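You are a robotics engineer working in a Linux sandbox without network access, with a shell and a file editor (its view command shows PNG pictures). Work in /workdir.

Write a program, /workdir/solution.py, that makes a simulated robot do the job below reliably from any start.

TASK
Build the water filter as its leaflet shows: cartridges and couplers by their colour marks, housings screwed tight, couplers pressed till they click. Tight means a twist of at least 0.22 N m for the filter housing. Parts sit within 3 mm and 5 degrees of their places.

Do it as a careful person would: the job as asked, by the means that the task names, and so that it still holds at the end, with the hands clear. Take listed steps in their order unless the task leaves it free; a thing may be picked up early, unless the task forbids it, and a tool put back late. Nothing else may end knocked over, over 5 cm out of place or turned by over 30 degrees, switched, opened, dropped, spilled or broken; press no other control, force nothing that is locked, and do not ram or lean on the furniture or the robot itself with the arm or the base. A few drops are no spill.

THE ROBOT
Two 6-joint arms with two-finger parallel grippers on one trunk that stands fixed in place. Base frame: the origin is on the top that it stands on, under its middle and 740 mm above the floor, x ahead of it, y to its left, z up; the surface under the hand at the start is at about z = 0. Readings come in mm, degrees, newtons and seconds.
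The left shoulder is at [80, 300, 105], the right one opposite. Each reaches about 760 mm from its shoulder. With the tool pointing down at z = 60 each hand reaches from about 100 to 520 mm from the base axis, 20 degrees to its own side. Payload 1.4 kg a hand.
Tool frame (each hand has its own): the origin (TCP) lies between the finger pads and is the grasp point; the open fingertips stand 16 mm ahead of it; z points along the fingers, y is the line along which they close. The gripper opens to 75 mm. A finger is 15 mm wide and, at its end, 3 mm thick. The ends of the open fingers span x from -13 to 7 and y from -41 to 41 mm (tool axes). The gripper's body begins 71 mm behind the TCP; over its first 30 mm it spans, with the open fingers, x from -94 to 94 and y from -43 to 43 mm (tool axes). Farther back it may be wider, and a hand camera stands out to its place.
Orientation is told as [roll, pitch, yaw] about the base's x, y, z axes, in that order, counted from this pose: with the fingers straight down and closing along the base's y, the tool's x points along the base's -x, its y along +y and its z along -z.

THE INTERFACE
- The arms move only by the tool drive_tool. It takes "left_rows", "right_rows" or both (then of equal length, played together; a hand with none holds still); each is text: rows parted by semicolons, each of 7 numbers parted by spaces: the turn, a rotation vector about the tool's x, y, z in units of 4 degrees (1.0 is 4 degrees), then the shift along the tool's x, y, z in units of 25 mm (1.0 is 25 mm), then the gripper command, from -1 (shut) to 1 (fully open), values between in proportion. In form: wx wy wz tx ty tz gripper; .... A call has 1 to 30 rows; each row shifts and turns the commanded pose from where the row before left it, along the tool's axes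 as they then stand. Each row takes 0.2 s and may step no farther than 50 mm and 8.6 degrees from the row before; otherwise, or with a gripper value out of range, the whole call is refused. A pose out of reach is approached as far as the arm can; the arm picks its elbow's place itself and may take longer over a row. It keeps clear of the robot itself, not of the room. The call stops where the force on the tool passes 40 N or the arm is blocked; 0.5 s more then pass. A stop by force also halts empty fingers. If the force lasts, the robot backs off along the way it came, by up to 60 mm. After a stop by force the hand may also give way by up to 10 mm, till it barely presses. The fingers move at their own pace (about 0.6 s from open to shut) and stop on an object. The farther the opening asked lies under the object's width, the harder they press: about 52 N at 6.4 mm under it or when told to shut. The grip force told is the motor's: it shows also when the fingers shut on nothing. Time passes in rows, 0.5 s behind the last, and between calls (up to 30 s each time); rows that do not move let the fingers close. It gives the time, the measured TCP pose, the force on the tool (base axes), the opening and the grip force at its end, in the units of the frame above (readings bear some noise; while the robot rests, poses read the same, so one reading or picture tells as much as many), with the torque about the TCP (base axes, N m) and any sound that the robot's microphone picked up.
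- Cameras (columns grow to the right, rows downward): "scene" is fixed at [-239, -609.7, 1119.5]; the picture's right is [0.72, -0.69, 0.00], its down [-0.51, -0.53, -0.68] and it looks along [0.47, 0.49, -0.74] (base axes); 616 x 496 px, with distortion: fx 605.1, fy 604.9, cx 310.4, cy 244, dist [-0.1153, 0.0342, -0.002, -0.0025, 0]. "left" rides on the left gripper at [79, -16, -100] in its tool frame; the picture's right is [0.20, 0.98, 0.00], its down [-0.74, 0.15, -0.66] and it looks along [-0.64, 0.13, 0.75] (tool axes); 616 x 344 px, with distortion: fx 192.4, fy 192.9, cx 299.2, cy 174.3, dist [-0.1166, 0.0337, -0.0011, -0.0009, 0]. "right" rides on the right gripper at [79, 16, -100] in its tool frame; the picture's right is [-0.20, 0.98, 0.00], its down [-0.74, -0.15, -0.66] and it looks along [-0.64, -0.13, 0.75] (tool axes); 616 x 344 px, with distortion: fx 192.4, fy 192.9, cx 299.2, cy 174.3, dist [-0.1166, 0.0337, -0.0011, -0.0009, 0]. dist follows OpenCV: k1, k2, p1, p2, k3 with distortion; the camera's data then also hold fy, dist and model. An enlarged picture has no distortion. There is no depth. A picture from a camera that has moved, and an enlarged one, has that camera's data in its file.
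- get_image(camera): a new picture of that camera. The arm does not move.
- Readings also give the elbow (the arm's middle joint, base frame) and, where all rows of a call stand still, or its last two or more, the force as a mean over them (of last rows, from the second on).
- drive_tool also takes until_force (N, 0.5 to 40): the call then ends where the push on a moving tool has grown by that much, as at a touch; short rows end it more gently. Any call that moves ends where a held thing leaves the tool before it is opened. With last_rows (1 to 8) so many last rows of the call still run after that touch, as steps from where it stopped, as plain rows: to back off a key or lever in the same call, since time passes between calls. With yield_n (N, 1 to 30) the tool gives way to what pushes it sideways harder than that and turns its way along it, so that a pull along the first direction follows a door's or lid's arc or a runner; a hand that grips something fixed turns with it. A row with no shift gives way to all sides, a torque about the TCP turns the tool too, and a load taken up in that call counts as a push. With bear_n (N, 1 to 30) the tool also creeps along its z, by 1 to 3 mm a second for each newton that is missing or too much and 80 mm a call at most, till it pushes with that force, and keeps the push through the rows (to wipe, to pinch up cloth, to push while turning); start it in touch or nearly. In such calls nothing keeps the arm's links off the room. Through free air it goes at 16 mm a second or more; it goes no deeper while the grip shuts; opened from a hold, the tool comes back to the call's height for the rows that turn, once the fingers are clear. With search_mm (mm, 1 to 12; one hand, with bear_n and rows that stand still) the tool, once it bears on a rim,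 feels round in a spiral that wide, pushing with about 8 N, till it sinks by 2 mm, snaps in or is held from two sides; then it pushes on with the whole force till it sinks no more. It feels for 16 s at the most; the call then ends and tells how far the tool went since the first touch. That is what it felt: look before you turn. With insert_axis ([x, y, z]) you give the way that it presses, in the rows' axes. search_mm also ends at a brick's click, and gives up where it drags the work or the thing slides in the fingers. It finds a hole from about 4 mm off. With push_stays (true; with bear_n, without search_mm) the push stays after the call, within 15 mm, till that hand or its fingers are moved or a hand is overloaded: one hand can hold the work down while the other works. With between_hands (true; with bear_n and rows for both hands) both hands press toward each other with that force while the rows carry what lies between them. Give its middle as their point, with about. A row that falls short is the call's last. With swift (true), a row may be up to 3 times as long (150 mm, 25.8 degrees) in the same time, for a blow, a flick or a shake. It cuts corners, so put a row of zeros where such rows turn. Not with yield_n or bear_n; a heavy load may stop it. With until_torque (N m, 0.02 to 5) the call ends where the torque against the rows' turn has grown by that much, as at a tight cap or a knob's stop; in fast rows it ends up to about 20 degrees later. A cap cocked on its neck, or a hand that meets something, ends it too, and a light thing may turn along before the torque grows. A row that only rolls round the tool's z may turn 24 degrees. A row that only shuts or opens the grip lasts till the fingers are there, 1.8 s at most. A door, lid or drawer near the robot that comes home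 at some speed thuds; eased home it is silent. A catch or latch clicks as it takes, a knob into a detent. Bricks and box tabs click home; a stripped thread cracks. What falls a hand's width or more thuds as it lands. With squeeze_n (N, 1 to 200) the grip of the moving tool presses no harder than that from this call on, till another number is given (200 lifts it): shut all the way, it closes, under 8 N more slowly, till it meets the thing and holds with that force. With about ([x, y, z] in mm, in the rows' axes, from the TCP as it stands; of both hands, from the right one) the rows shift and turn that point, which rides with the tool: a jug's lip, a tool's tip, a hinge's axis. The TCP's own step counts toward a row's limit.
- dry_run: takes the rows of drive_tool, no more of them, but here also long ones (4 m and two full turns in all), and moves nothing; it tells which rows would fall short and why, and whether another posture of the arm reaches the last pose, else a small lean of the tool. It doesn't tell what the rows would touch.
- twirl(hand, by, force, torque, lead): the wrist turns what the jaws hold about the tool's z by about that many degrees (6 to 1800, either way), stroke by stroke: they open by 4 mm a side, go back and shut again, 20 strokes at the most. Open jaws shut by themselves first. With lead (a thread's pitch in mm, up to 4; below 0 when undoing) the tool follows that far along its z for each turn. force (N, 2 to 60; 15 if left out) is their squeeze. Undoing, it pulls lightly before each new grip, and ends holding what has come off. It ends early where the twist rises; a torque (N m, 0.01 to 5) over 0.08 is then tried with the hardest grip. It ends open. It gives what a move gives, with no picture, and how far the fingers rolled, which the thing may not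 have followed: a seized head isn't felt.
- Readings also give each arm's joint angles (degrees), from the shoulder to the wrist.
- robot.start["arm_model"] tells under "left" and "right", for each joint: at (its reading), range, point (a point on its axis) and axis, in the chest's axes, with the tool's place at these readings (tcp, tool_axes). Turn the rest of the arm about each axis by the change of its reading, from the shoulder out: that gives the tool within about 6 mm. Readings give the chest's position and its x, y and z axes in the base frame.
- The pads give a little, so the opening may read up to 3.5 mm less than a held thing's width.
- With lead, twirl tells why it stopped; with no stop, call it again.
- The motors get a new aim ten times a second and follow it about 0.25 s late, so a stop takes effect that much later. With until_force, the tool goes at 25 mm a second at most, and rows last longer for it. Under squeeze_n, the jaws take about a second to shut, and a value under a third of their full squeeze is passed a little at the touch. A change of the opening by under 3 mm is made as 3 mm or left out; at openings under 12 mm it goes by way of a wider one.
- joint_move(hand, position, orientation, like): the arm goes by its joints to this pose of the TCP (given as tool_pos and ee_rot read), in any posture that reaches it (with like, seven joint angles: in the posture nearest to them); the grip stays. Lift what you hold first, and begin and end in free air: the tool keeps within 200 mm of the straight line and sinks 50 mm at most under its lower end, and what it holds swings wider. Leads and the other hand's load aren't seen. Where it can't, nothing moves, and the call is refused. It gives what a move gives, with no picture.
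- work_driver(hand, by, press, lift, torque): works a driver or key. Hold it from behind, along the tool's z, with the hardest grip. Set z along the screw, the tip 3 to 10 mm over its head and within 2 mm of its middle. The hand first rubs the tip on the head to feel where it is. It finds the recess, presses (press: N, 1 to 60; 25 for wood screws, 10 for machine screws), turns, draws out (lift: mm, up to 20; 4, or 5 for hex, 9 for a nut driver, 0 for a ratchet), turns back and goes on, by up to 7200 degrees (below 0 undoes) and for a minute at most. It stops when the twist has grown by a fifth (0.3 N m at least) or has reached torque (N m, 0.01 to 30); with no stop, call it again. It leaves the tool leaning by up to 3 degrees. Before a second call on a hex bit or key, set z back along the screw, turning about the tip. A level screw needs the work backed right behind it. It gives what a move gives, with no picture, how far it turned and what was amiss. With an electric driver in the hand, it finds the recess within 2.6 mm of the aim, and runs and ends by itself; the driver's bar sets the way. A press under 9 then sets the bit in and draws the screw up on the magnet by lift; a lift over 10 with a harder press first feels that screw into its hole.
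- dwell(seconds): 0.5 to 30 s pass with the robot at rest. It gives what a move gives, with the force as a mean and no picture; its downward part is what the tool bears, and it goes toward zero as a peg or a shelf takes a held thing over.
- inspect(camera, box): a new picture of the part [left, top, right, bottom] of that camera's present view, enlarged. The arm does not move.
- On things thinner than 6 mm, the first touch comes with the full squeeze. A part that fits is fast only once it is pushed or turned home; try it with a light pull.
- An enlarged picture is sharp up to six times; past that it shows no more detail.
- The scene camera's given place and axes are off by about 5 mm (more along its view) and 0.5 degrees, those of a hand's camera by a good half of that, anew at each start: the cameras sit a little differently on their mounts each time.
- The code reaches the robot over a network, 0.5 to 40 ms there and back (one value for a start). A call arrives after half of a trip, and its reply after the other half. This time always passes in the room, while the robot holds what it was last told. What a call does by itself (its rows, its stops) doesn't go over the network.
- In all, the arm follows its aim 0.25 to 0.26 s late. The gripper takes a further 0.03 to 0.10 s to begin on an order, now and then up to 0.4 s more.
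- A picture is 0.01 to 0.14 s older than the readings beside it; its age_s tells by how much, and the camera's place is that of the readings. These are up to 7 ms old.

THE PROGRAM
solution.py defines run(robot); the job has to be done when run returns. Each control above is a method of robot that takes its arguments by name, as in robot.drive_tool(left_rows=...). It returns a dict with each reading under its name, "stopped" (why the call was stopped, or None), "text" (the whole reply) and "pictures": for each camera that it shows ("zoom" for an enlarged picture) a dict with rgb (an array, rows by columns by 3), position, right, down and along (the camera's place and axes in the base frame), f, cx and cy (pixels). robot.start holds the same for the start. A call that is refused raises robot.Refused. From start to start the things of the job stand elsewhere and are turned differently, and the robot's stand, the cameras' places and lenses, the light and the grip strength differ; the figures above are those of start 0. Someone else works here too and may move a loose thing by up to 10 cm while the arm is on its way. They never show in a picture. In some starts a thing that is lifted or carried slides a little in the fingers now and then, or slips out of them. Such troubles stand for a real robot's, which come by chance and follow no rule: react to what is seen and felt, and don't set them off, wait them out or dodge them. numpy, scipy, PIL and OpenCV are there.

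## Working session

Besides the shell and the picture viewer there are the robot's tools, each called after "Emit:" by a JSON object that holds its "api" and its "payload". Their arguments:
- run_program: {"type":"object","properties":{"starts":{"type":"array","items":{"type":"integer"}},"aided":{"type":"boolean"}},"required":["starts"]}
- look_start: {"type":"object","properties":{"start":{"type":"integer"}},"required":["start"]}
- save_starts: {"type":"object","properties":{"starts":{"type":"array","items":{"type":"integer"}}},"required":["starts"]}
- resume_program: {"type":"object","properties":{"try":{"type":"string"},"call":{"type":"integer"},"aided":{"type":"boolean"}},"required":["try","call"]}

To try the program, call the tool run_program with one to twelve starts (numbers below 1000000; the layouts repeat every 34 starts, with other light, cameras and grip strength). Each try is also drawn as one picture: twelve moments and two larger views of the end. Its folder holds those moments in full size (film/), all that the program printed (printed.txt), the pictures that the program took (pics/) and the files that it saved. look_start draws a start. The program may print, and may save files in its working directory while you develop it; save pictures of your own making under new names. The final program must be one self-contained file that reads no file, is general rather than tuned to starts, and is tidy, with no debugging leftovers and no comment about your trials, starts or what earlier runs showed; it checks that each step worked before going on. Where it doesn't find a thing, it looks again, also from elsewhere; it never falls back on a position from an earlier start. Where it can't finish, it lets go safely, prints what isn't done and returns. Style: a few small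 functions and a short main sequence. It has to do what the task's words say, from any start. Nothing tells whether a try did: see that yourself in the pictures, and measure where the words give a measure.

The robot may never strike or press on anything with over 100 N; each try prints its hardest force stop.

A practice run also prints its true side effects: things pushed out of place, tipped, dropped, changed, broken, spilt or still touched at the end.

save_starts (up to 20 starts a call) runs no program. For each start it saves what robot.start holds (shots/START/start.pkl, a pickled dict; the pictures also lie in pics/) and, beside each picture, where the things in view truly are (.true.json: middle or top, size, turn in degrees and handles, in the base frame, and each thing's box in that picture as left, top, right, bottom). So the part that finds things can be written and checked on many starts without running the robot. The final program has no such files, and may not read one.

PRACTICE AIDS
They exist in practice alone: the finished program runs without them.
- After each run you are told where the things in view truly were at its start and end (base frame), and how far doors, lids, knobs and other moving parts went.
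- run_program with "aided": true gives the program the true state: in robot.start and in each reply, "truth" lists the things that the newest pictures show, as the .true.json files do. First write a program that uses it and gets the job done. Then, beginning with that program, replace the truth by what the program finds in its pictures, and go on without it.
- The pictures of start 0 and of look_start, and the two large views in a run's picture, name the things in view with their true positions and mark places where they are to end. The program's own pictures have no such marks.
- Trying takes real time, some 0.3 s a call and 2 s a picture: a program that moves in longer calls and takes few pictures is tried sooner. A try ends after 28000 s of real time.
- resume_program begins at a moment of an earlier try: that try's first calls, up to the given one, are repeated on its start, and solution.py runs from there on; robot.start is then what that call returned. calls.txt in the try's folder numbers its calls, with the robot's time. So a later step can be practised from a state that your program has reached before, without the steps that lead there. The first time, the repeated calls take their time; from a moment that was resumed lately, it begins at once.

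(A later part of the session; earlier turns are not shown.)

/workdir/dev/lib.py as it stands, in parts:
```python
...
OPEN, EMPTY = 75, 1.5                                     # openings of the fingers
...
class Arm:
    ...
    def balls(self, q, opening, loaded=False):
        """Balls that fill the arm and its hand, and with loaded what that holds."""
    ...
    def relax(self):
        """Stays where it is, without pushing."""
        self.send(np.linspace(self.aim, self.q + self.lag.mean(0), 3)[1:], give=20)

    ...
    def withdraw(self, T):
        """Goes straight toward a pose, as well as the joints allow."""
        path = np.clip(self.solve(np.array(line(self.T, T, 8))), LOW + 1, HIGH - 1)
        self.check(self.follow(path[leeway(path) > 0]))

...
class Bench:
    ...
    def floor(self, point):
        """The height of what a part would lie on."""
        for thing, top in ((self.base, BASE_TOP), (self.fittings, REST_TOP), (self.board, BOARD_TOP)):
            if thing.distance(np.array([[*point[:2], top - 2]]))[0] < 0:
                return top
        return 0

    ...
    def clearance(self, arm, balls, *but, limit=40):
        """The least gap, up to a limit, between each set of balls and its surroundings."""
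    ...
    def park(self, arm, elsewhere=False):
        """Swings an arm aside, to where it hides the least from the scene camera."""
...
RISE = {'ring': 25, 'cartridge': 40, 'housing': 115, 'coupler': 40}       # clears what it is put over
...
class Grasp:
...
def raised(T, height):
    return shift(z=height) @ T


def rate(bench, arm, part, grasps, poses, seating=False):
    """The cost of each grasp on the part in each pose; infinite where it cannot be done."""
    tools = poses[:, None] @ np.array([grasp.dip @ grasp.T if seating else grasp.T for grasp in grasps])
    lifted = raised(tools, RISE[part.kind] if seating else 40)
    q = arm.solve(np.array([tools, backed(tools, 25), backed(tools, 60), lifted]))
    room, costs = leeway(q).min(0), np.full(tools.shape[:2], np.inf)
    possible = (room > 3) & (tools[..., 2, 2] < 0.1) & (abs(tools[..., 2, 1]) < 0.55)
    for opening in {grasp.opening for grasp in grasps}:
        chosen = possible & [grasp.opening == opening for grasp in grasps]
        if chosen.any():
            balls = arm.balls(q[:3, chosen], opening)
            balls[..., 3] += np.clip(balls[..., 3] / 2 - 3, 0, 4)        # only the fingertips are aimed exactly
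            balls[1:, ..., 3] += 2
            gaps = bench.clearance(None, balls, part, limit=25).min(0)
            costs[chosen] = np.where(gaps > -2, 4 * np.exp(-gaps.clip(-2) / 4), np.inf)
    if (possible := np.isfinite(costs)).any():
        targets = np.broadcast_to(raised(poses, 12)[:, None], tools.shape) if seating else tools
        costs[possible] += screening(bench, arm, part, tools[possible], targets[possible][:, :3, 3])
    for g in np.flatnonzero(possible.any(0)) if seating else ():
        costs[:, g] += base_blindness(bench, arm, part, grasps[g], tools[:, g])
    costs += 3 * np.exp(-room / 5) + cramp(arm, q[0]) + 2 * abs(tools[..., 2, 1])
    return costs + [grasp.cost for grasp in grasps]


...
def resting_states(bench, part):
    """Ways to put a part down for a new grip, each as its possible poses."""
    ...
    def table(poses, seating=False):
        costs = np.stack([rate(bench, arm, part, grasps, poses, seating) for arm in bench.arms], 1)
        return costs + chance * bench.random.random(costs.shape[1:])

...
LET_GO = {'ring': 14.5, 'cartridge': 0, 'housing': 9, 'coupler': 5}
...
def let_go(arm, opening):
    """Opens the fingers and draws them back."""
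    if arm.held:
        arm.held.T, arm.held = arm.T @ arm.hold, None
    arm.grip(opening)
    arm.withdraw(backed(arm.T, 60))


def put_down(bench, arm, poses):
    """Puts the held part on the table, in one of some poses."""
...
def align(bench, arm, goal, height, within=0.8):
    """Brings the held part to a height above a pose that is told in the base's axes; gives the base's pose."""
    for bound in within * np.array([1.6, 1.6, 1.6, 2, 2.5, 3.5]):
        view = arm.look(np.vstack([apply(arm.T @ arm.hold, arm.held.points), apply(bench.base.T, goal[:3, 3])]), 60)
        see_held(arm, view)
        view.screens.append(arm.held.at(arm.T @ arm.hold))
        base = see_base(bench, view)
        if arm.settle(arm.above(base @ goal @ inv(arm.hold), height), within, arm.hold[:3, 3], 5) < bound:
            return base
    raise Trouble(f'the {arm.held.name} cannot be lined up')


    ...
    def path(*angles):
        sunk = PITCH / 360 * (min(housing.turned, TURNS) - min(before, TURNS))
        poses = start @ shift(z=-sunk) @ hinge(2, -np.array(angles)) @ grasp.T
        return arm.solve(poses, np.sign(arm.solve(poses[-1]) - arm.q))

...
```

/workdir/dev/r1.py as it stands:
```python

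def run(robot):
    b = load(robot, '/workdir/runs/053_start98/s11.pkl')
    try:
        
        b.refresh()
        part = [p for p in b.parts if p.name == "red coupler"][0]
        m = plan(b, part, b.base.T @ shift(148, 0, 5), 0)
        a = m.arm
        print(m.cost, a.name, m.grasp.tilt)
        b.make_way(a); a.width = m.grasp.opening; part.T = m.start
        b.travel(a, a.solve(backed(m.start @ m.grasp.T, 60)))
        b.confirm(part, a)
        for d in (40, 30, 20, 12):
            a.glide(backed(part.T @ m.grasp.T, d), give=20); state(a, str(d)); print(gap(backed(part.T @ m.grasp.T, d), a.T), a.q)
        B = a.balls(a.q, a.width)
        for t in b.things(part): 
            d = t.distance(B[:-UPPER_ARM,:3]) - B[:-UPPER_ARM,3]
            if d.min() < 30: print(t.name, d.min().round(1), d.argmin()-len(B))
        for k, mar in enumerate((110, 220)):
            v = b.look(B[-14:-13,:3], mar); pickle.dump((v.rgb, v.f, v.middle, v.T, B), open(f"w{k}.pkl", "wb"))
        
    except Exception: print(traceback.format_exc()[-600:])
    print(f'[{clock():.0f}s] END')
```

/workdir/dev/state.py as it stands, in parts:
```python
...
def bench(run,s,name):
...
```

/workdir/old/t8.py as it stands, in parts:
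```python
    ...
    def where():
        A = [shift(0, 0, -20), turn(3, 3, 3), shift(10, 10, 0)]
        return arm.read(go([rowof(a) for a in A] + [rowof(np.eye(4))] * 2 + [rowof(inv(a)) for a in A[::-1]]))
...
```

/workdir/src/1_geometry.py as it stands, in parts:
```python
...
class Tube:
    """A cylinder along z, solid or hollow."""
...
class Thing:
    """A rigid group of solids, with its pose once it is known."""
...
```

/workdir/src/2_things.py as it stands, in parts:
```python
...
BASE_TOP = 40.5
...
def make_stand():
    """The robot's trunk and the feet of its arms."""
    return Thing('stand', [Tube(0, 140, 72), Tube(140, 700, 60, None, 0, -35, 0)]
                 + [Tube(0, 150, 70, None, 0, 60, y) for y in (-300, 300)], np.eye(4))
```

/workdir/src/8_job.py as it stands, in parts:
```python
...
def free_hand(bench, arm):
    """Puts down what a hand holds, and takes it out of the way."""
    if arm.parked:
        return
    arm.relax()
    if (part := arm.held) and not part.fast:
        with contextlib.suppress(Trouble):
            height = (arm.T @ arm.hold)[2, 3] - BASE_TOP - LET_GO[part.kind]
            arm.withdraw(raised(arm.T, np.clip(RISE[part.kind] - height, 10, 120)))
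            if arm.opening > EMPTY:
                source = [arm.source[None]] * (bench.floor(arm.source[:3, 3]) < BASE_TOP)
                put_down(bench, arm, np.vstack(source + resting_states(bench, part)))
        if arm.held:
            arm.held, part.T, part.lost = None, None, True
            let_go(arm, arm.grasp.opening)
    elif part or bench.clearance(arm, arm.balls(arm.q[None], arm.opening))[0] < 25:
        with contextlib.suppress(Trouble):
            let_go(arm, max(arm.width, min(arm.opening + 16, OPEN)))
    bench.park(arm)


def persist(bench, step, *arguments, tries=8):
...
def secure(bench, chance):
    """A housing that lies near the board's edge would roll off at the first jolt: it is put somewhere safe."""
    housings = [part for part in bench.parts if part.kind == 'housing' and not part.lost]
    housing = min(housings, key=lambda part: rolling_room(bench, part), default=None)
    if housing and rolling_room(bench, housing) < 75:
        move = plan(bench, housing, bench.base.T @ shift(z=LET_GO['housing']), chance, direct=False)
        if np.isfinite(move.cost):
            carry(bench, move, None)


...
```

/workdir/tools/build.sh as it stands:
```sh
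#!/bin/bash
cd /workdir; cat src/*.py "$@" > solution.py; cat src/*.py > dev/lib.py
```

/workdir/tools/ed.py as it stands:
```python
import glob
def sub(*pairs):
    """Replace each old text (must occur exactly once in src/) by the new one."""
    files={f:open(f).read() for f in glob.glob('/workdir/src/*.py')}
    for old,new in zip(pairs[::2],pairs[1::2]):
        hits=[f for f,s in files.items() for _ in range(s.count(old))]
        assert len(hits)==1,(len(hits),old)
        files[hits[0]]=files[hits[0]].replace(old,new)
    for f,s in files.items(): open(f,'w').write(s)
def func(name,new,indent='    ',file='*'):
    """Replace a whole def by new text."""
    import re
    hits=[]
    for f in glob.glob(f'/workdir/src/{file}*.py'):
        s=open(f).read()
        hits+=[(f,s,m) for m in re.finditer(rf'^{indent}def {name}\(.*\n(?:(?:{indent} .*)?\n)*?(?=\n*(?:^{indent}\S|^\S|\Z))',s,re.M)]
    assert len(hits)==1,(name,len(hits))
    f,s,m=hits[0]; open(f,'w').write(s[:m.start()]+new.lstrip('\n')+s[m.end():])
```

```bash
cd /workdir; n=$(grep -n 'cannot be lined up' runs/057_start115/log.txt | head -1 | cut -d: -f1); sed -n "$((n-62)),${n}p" runs/057_start115/log.txt | cut -c1-170
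```

```text
   relax slip_on t=951.1 p [382.4  40.  117.8] F [0.3, -5.4, 11.3] M [0.47, 0.49, 0.03] open 53.8 31.1 lead [-0.58  1.58  1.79 -2.64  1.37  1.24]
  f226 base s0.55 change [ 0.3 -0.6  0.5 -0.1  0.2 -0. ]
  f227 white housing n2 s0.59 at [384.3  41.5 113.3] moved [-0.1 -0.4 -0.1] lean 0.3
    sits white housing True
[956s cpu184] screw 
  f228 white housing n1 s0.41 at [384.4  41.2 113.1] moved [-0.1 -0.7 -0.3] lean 0.1
     settle 24.3 0 miss [-0.5 -1.3  0.3 -0.1  0.1 -0.4]
  f229 white housing n1 s0.43 at [384.2  41.3 113.8] moved [-0.2  0.   0.7] lean 0.3
     settle 11.9 1 miss [-0.3 -0.9 -0.7  0.1 -0.1 -0.1]
   relax screw t=980.0 p [385.   48.4 176.2] F [-7.9, -0.4, 0.1] M [0.25, -0.03, 0.17] open 37.0 24.0 lead [-0.6   1.34 -1.57  1.93 -1.9  -2.35]
     settle 2.8 1 miss [ 0.4  0.6 -0.4  0.7  0.  -0.2]
   relax screw t=997.8 p [385.1  48.  175.8] F [-7.9, -0.8, 0.1] M [0.25, 0.03, 0.18] open 37.0 22.6 lead [-0.61  1.3  -1.53  1.9  -1.8  -2.23]
     settle 0.3 0 miss [-0.1 -0.1 -0.2  0.5 -0.2 -0. ]
   relax screw t=1013.9 p [384.9  48.3 174.2] F [-8.8, -0.8, 0.1] M [0.23, 0.07, 0.2] open 37.0 24.0 lead [-0.54  1.33 -1.75  1.99 -1.61 -1.92]
     settle 1.9 0 miss [-1.2  0.  -1.6  0.7  0.1 -0.2]
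   relax screw t=1029.7 p [384.8  48.6 173.1] F [-7.9, 0.7, -0.2] M [0.1, -0.03, 0.14] open 37.0 25.1 lead [-0.55  1.26 -1.62  1.75 -1.76 -1.87]
     settle 2.0 0 miss [-1.7  0.1 -1.1  0.5  0.1 -0.1]
   relax screw t=1046.5 p [384.9  48.9 172.6] F [-7.8, 0.3, 0.7] M [0.23, -0.04, 0.18] open 37.2 23.9 lead [-0.61  1.53 -1.88  2.12 -2.11 -2.42]
     settle 1.6 0 miss [-0.8 -0.1 -1.5  0.5 -0.2 -0.2]
   relax screw t=1063.5 p [384.9  49.  172.5] F [-8.7, 0.5, 0.0] M [0.18, 0.09, 0.17] open 37.0 24.2 lead [-0.43  1.35 -1.57  1.72 -1.58 -2.  ]
     settle 2.3 0 miss [-0.5  0.8 -2.4  0.6 -0.1  0. ]
   ! left 1080.5 aim-q [-1.18  2.69 -3.67  4.73 -3.49 -5.69] F [7.1, 0.1, 5.6] stopped in row 21 (left hand): the torque grew by the amount asked; the commanded pose is n
   relax screw t=1080.5 p [384.   47.4 170.1] F [7.1, 0.1, 5.6] M [0.22, -0.04, -0.22] open 37.0 24.7 lead [0. 0. 0. 0. 0. 0.]
     settle 2.2 0 miss [ 0.4  0.3 -2.3  0.5 -0.2  1.1]
   relax screw t=1090.5 p [379.3  39.4 170.3] F [3.3, -11.9, 3.9] M [0.57, 0.36, 0.95] open 37.0 46.0 lead [-0.5  -1.88  0.91 -1.24 -2.04 -2.22]
    screw turned 730
[1095s cpu184] install white housing x=-85 setbacks=0 state s08 at 1094.8
  f230 white housing n1 s0.74 at [ 416.2 -215.    36.6] moved [ 0.3  0.2 -0.9] lean 89.6
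  f231 white housing n1 s0.72 at [ 389.5 -274.3   71.4] moved [-0.2  1.   0.2] lean 0.5
  f232 blue coupler n1 s0.48 at [161.9 -61.5  10.9] moved [ 0.2  0.6 -1.6] lean 89.6
  f233 blue coupler n25 s0.48 at [162.  -61.5  10.8] moved [  0.2   0.7 -15.6] lean 89.5
  f234 red coupler n1 s0.59 at [276.3 245.5  19.9] moved [ 0.4  1.3 -1.7] lean 88.9
[1095s cpu187] carry white housing at [ 389. -274.   73.] up=True right h95 tilt -80.0 cost 4.9 seat
  f235 white housing n1 s0.64 at [ 386.7 -273.4   70.7] moved [-2.1  1.1 -2.2] lean 0.9
     settle 25.6 0 miss [-2.   0.3 -1.5 -0.6  0.1 -0.1]
  f236 white housing n1 s0.59 at [ 387.3 -274.5   70.8] moved [ 0.5 -1.1  0.2] lean 0.3
     settle 13.3 1 miss [ 0.5 -0.6 -1.3  0.1 -0.3 -0. ]
  f237 held white housing s0.64 change [ 1.1 -0.1  0.2  0.1  0.2  0.3] opening 55.7
  f238 held white housing s0.51 change [ 0.  -0.7 -0.1  0.   0.   0. ] opening 55.7
  f239 base s0.47 change [-0.6 -1.9  1.4 -0.4 -0.1 -0.4]
     settle 4.5 3 miss [-1.1 -0.9 -1.9 -0.8  1.9  0.1]
  f240 held white housing s0.55 change [ 0.1 -0.  -0.2  0.   0.   0.1] opening 55.7
  f241 base s0.48 change [-0.3  1.1  2.5  0.1 -0.2  0.2]
     settle 2.5 1 miss [-0.2 -1.5  1.1  0.4  1.5 -0.4]
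  f242 held white housing s0.57 change [ 0.1 -0.4  0.1 -0.   0.   0. ] opening 55.7
  f243 base s0.50 change [-1.  -1.   1.3  0.  -0.2  0. ]
     settle 2.6 5 miss [ 0.7 -1.2 -6.3 -0.8  1.3 -0.1]
  f244 held white housing s0.60 change [-0.3  0.2 -0.1  0.   0.1  0. ] opening 55.7
  f245 base s0.51 change [ 0.7 -0.8  2.4  0.1 -0.1  0.1]
     settle 2.9 5 miss [-0.8 -2.   2.   0.3  1.1 -0.5]
  f246 held white housing s0.53 change [-5.1  0.7  1.7 -0.1 -0.3 -0.5] opening 55.7
  f247 base s0.49 change [ 0.3 -0.1  2.3  0.1 -0.2 -0.1]
     settle 1.9 5 miss [-1.  -1.7 -3.8 -0.5  1.6 -0.3]
  f248 held white housing s0.57 change [ 0.1  0.1  0.2 -0.  -0.  -0. ] opening 55.7
  f249 base s0.50 change [-0.2  0.4  2.3  0.2 -0.2  0.1]
     settle 3.8 5 miss [ 0.6  0.5 -5.7 -0.3  1.3 -0.4]
  f250 held white housing s0.56 change [-0.2  0.  -0.3 -0.  -0.  -0. ] opening 55.7
  f251 base s0.52 change [ 0.1 -0.5  2.6  0.1 -0.2 -0.1]
     settle 3.1 5 miss [ 0.6  0.6 -7.  -0.5  1.4 -0.3]
  f252 held white housing s0.56 change [ 0.  -0.3  0.3  0.   0.   0. ] opening 55.7
  f253 base s0.51 change [ 0.4  0.3  2.3  0.2 -0.1  0.1]
     settle 2.8 5 miss [ 0.4  0.5 -2.1 -0.7  0.6 -0.7]
[1247s] TROUBLE in carry: Trouble the white housing cannot be lined up < align < slip_on < carry
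```

```bash
cd /workdir; python - <<'E'
import sys; sys.path.insert(0,'tools')
from ed import *
sub(
"""    return Thing('stand', [Tube(0, 140, 72), Tube(140, 700, 60, None, 0, -35, 0)]
                 + [Tube(0, 150, 70, None, 0, 60, y) for y in (-300, 300)], np.eye(4))
""","""    feet = [Tube(*size, None, 0, 60, y) for size in ((0, 50, 50), (50, 150, 70)) for y in (-300, 300)]
    return Thing('stand', [Tube(0, 140, 72), Tube(140, 700, 60, None, 0, -35, 0), *feet], np.eye(4))
""",
"""            costs[chosen] = np.where(gaps > -2, 4 * np.exp(-gaps.clip(-2) / 4), np.inf)
""","""            costs[chosen] = np.where(gaps > -7, 4 * np.exp(-gaps.clip(-7) / 4) + 10 * (gaps < -2), np.inf)
""",
"""        if np.isfinite(move.cost):
""","""        if move.cost < 20:
""",
"""[1.6, 1.6, 1.6, 2, 2.5, 3.5]""","""[1.6, 1.6, 1.6, 2, 2.5, 3.5, 5]""",
"""        with contextlib.suppress(Trouble):
            height = (arm.T @ arm.hold)[2, 3] - BASE_TOP - LET_GO[part.kind]
            arm.withdraw(raised(arm.T, np.clip(RISE[part.kind] - height, 10, 120)))
            if arm.opening > EMPTY:
                source = [arm.source[None]] * (bench.floor(arm.source[:3, 3]) < BASE_TOP)
                put_down(bench, arm, np.vstack(source + resting_states(bench, part)))
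        if arm.held:
""","""        source = [arm.source[None]] * (bench.floor(arm.source[:3, 3]) < BASE_TOP)
        for _ in range(3):
            with contextlib.suppress(Trouble):
                if arm.held:
                    height = (arm.T @ arm.hold)[2, 3] - BASE_TOP - LET_GO[part.kind]
                    arm.withdraw(raised(arm.T, np.clip(RISE[part.kind] - height, 10, 120)))
            with contextlib.suppress(Trouble):
                if arm.held and arm.opening > EMPTY:
                    put_down(bench, arm, np.vstack(source + resting_states(bench, part)))
        if arm.held:
""")
E
sed -n 1,30p src/8_job.py; cat tools/rs.sh
```

```text
# ------------------------------------------------------------------ the job

def free_hand(bench, arm):
    """Puts down what a hand holds, and takes it out of the way."""
    if arm.parked:
        return
    arm.relax()
    if (part := arm.held) and not part.fast:
        source = [arm.source[None]] * (bench.floor(arm.source[:3, 3]) < BASE_TOP)
        for _ in range(3):
            with contextlib.suppress(Trouble):
                if arm.held:
                    height = (arm.T @ arm.hold)[2, 3] - BASE_TOP - LET_GO[part.kind]
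                    arm.withdraw(raised(arm.T, np.clip(RISE[part.kind] - height, 10, 120)))
            with contextlib.suppress(Trouble):
                if arm.held and arm.opening > EMPTY:
                    put_down(bench, arm, np.vstack(source + resting_states(bench, part)))
        if arm.held:
            arm.held, part.T, part.lost = None, None, True
            let_go(arm, arm.grasp.opening)
    elif part or bench.clearance(arm, arm.balls(arm.q[None], arm.opening))[0] < 25:
        with contextlib.suppress(Trouble):
            let_go(arm, max(arm.width, min(arm.opening + 16, OPEN)))
    bench.park(arm)


def persist(bench, step, *arguments, tries=8):
    """Tries a step till it works; after a setback the hands are freed and the base is looked for anew."""
    for setbacks in range(tries):
        try:
#!/bin/bash
# rs.sh run start state 'python body using b'
cd /workdir; cat > dev/r1.py <<EOF

def run(robot):
    b = load(robot, '/workdir/runs/$1_start$2/$3.pkl')
    try:
$(echo "$4" | sed 's/^/        /')
    except Exception: print(traceback.format_exc()[-600:])
    print(f'[{clock():.0f}s] END')
EOF
tools/build.sh dev/hook.py dev/r1.py
t=$(grep "state $3 at" runs/$1_start$2/log.txt | sed 's/.* at //'); grep " $t s " runs/$1_start$2/calls.txt | tail -1
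```

```bash
cd /workdir; python - <<'E'
import sys; sys.path.insert(0,'tools')
from ed import *
func('free_hand','''
def set_aside(bench, arm):
    """Lifts the held part clear and puts it on the table."""
    part = arm.held
    with contextlib.suppress(Trouble):
        height = (arm.T @ arm.hold)[2, 3] - BASE_TOP - LET_GO[part.kind]
        arm.withdraw(raised(arm.T, np.clip(RISE[part.kind] - height, 10, 120)))
    if arm.opening > EMPTY:
        source = [arm.source[None]] * (bench.floor(arm.source[:3, 3]) < BASE_TOP)
        put_down(bench, arm, np.vstack(source + resting_states(bench, part)))


def free_hand(bench, arm):
    """Puts down what a hand holds, and takes it out of the way."""
    if arm.parked:
        return
    arm.relax()
    if (part := arm.held) and not part.fast:
        for _ in range(3):
            with contextlib.suppress(Trouble):
                if arm.held and arm.opening > EMPTY:
                    set_aside(bench, arm)
        if arm.held:
            arm.held, part.T, part.lost = None, None, True
            let_go(arm, arm.grasp.opening)
    elif part or bench.clearance(arm, arm.balls(arm.q[None], arm.opening))[0] < 25:
        with contextlib.suppress(Trouble):
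            let_go(arm, max(arm.width, min(arm.opening + 16, OPEN)))
    bench.park(arm)
''',indent='')
E
sed -n 1,36p src/8_job.py | tail -8; tools/rs.sh 057 120 s11 'persist(b, install, "red coupler", 148, tries=6)
for a in b.arms: free_hand(b, a)'
```

```text
            let_go(arm, max(arm.width, min(arm.opening + 16, OPEN)))
    bench.park(arm)


def persist(bench, step, *arguments, tries=8):
    """Tries a step till it works; after a setback the hands are freed and the base is looked for anew."""
    for setbacks in range(tries):
        try:
867 1507.3 s inspect
```

```bash
cd /workdir; sed -n 862,869p runs/057_start120/calls.txt | cut -c1-120; grep -n ' 1094.8 s ' runs/057_start115/calls.txt | cut -c1-100
```

```text
862 1501.4 s drive_tool
863 1502.5 s drive_tool
864 1503.8 s drive_tool
865 1505.2 s drive_tool
866 1507.3 s drive_tool
867 1507.3 s inspect
868 1510.7 s drive_tool
869 1517.2 s drive_tool
664:664 1094.8 s drive_tool
```

Emit:
{"api": "resume_program", "payload": {"try": "057_start120", "call": 866}}

```text
start 120: the program ran to its end; ended at 1719 s after 119 calls; force stops 0; side effects: none; picture: runs/058_start120/film.png
truly, at the start (base frame, mm): filter base middle [384.0, 111.0, 38.0], turned -97.0 degrees; seal ring middle [250.0, 185.0, 23.0], turned -91.0 degrees; sediment cartridge middle [339.0, 335.0, 57.0], turned 125.0 degrees; seal ring middle [248.0, 100.0, 23.0], turned -91.0 degrees; carbon cartridge middle [475.0, 467.0, 57.0], turned 8.0 degrees; seal ring middle [246.0, 15.0, 23.0], turned -91.0 degrees; resin cartridge middle [242.0, 330.0, 57.0], turned -136.0 degrees; filter housing middle [458.0, -149.0, 74.0], turned -91.0 degrees; filter housing middle [305.0, -226.0, 38.0], turned 156.0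 degrees; filter housing middle [288.0, -146.0, 74.0], turned -91.0 degrees; inlet coupler middle [219.0, -97.0, 22.0], turned 32.0 degrees; outlet coupler middle [157.0, 263.0, 12.0], turned -146.0 degrees; water filter board middle [353.0, 98.0, 12.0], turned -91.0 degrees; water filter leaflet middle [645.0, 123.0, 133.0], turned -90.0 degrees; new impeller middle [239.0, -670.0, 13.0], turned -90.0 degrees
truly, at the end (base frame, mm): filter base middle [384.0, 111.0, 38.0], turned -97.0 degrees; seal ring middle [374.0, 26.0, 42.0], turned -126.0 degrees; sediment cartridge middle [395.0, 195.0, 89.0], turned 103.0 degrees; seal ring middle [385.0, 111.0, 42.0], turned -111.0 degrees; carbon cartridge middle [385.0, 112.0, 89.0], turned -59.0 degrees; resin cartridge middle [373.0, 27.0, 89.0], turned 112.0 degrees; filter housing middle [396.0, 196.0, 108.0], turned -103.0 degrees; filter housing middle [373.0, 27.0, 108.0], turned -176.0 degrees; filter housing middle [384.0, 111.0, 108.0], turned -73.0 degrees; inlet coupler middle [404.0, 258.0, 72.0], turned 133.0 degrees; outlet coupler middle [365.0, -35.0, 72.0], turned 128.0 degrees
```

```bash
cd /workdir; grep -E 'carry|TROUBLE| ! ' runs/058_start120/log.txt | cut -c1-170; tools/rs.sh 057 115 s08 'global slip_on
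def slip_on(bench, arm, goal):
    base = align(bench, arm, raised(goal, 88), 8, 2); arm.glide(base @ raised(goal, 12) @ inv(arm.hold), 6); state(arm, "low"); print(arm.q); raise Trouble("test")
try: install(b, "white housing", -85, 0)
except Trouble:
    for a in b.arms: free_hand(b, a)'
```

```text
[1507s cpu4] carry red coupler at [151. 269.  12.] up=False left h46 tilt -90.0 cost 14.0 -> table [399. 426.  21.] up=False
[1556s cpu6] carry red coupler at [379. 441.  21.] up=False left h49 tilt 60.0 cost 2.2 seat
   ! right 1695.3 aim-q [0.05 6.31 4.44 7.18 3.98 0.33] F [-1.2, -2.0, 20.9] heard: snap
664 1094.8 s drive_tool
```

Emit:
{"api": "resume_program", "payload": {"try": "057_start115", "call": 664}}

```text
start 115: the program ran to its end; ended at 1219 s after 60 calls; force stops 0; side effects: none; picture: runs/059_start115/film.png
truly, at the start (base frame, mm): filter base middle [377.0, 39.0, 38.0], turned -89.0 degrees; seal ring middle [246.0, 123.0, 23.0], turned -89.0 degrees; sediment cartridge middle [357.0, 362.0, 57.0], turned 19.0 degrees; seal ring middle [247.0, 38.0, 23.0], turned -89.0 degrees; carbon cartridge middle [479.0, 380.0, 57.0], turned 92.0 degrees; seal ring middle [248.0, -47.0, 23.0], turned -89.0 degrees; resin cartridge middle [243.0, 322.0, 57.0], turned -57.0 degrees; filter housing middle [406.0, -200.0, 38.0], turned 7.0 degrees; filter housing middle [380.0, -276.0, 74.0], turned -89.0 degrees; filter housing middle [294.0, -206.0, 74.0], turned -89.0 degrees; inlet coupler middle [155.0, -61.0, 12.0], turned 104.0 degrees; outlet coupler middle [275.0, 249.0, 22.0], turned -58.0 degrees; water filter board middle [352.0, 39.0, 12.0], turned -89.0 degrees; water filter leaflet middle [648.0, 60.0, 133.0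], turned -90.0 degrees; new impeller middle [239.0, -720.0, 13.0], turned -90.0 degrees
truly, at the end (base frame, mm): filter base middle [377.0, 40.0, 38.0], turned -90.0 degrees; seal ring middle [378.0, 39.0, 42.0], turned -146.0 degrees; sediment cartridge middle [377.0, 125.0, 89.0], turned -7.0 degrees; seal ring middle [377.0, 124.0, 43.0], turned 61.0 degrees; carbon cartridge middle [377.0, 40.0, 89.0], turned 33.0 degrees; seal ring middle [378.0, -45.0, 43.0], turned 117.0 degrees; resin cartridge middle [378.0, -45.0, 89.0], turned -41.0 degrees; filter housing middle [408.0, -216.0, 38.0], turned -84.0 degrees; filter housing middle [261.0, -429.0, 29.0], turned 135.0 degrees; filter housing middle [377.0, 40.0, 108.0], turned -49.0 degrees; inlet coupler middle [155.0, -61.0, 12.0], turned 104.0 degrees; outlet coupler middle [271.0, 246.0, 21.0], turned -149.0 degrees
```

```bash
cd /workdir; tail -22 runs/059_start115/log.txt | cut -c1-190; grep -c . runs/059_start115/log.txt;  grep -E 'carry|TROUBLE| ! ' runs/058_start120/log.txt >/dev/null; sed -n 1,16p runs/058_start120/log.txt | cut -c1-190
```

```text
  f6 white housing n1 s0.64 at [ 387.  -273.3   70.9] moved [-1.9  1.2 -2. ] lean 0.8
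     settle 25.5 0 miss [-1.6  0.6 -1.2 -0.5  0.1 -0.2]
  f7 white housing n1 s0.59 at [ 387.2 -274.5   70.9] moved [ 0.2 -1.3  0. ] lean 0.3
     settle 12.8 2 miss [ 0.5 -0.7 -1.8 -0.3  0.1 -0.6]
  f8 held white housing s0.64 change [ 0.7 -0.5  0.1  0.1  0.1  0.5] opening 55.7
  f9 held white housing s0.53 change [-0.  -0.4 -0.4  0.   0.   0. ] opening 55.7
  f10 base s0.48 change [-0.  -1.2  2.6 -0.1 -0.2 -0.2]
     settle 4.9 3 miss [ 0.3 -0.1  0.2  0.7  0.6 -1. ]
  f11 held white housing s0.55 change [ 0.4 -0.1 -0.2  0.   0.   0. ] opening 55.7
  f12 base s0.51 change [-0.3 -0.2  3.2 -0.1 -0.2  0. ]
     settle 1.1 0 miss [ 0.2  1.  -0.7  0.6  0.7 -1. ]
   low t=1175.8 p [379.7 125.3 148.7] F [-1.3, 4.6, 0.2] M [0.07, 0.16, 0.02] open 55.7 30.1 lead [ 0.14  0.53 -0.13  0.14  2.17 -0.03]
[  73.1    54.94   59.02   55.11  171.48 -106.17]
[1176s] TROUBLE in carry: Trouble test < slip_on < carry
[1176s cpu8] free_hand left
[1176s cpu8] free_hand right
   relax free_hand t=1175.8 p [379.7 125.3 148.7] F [-1.3, 4.6, 0.2] M [0.07, 0.16, 0.02] open 55.7 30.1 lead [ 0.14  0.53 -0.13  0.14  2.17 -0.03]
  f13 held white housing s0.42 change [-7.3  2.3  5.6 -0.1  2.  -0.6] opening 55.7
     settle 12.2 0 miss [ 0.   1.2 -3.7  0.2  0.4  0.4]
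   relax put_down t=1195.4 p [ 245.7 -451.8   29. ] F [1.0, 0.8, 9.6] M [0.06, 0.04, 0.05] open 55.7 30.1 lead [-0.52  1.01  1.78 -2.63  0.58  0.49]
  f14 white housing n1 s0.72 at [ 270.1 -426.8   27.5] moved [-1.2 -0.8  2. ] lean 90.6
[1219s] END
29
[1507s cpu1] install red coupler x=148 setbacks=0 state s01 at 1507.3
  f1 red coupler n1 s0.47 at [150.9 268.   13.4] moved [-0.4 -1.   1.1] lean 89.8
  f2 red coupler n25 s0.47 at [151.  268.2  13.2] moved [ -0.3  -0.8 -13.2] lean 89.7
[1507s cpu4] carry red coupler at [151. 269.  12.] up=False left h46 tilt -90.0 cost 14.0 -> table [399. 426.  21.] up=False
  f3 red coupler n1 s0.62 at [148.1 268.7  13.2] moved [-3.1 -0.2  0.9] lean 88.9
     settle 25.3 0 miss [-0.8 -0.4 -1.  -0.3 -0.2  0.4]
  f4 red coupler n1 s0.59 at [149.3 269.3  12.8] moved [ 1.1  0.6 -0.4] lean 89.0
     settle 11.4 3 miss [-0.7  0.5  2.2  0.5  1.6 -0.2]
  f5 held red coupler s0.20 change [-2.3 -1.1 -0.4  0.  -3.9 -0.4] opening 10.6
  f6 held red coupler s0.24 change [ 0.  -0.2 -0.1  0.  -0.  -0. ] opening 10.6
     settle 9.2 1 miss [-1.2 -1.5 -0.7  0.2  0.5  0. ]
   relax put_down t=1550.7 p [366.3 460.4  34.7] F [1.2, -1.4, 9.0] M [-0.18, 0.12, 0.06] open 10.6 39.1 lead [-0.53  1.6   1.93 -2.72 -0.96 -0.78]
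  f7 red coupler n1 s0.52 at [377.6 440.2  22.4] moved [-3.1 -3.5  1.2] lean 89.4
  f8 red coupler n1 s0.49 at [378.5 439.6  22.6] moved [ 1.  -0.5  0.3] lean 89.8
  f9 red coupler n25 s0.48 at [379.2 441.   21.4] moved [  1.7   0.8 -14. ] lean 89.8
[1556s cpu6] carry red coupler at [379. 441.  21.] up=False left h49 tilt 60.0 cost 2.2 seat
```

```bash
cd /workdir; tools/build.sh dev/hook.py; rm -rf src_060; cp -r src src_060
```

```text
(no output)
```

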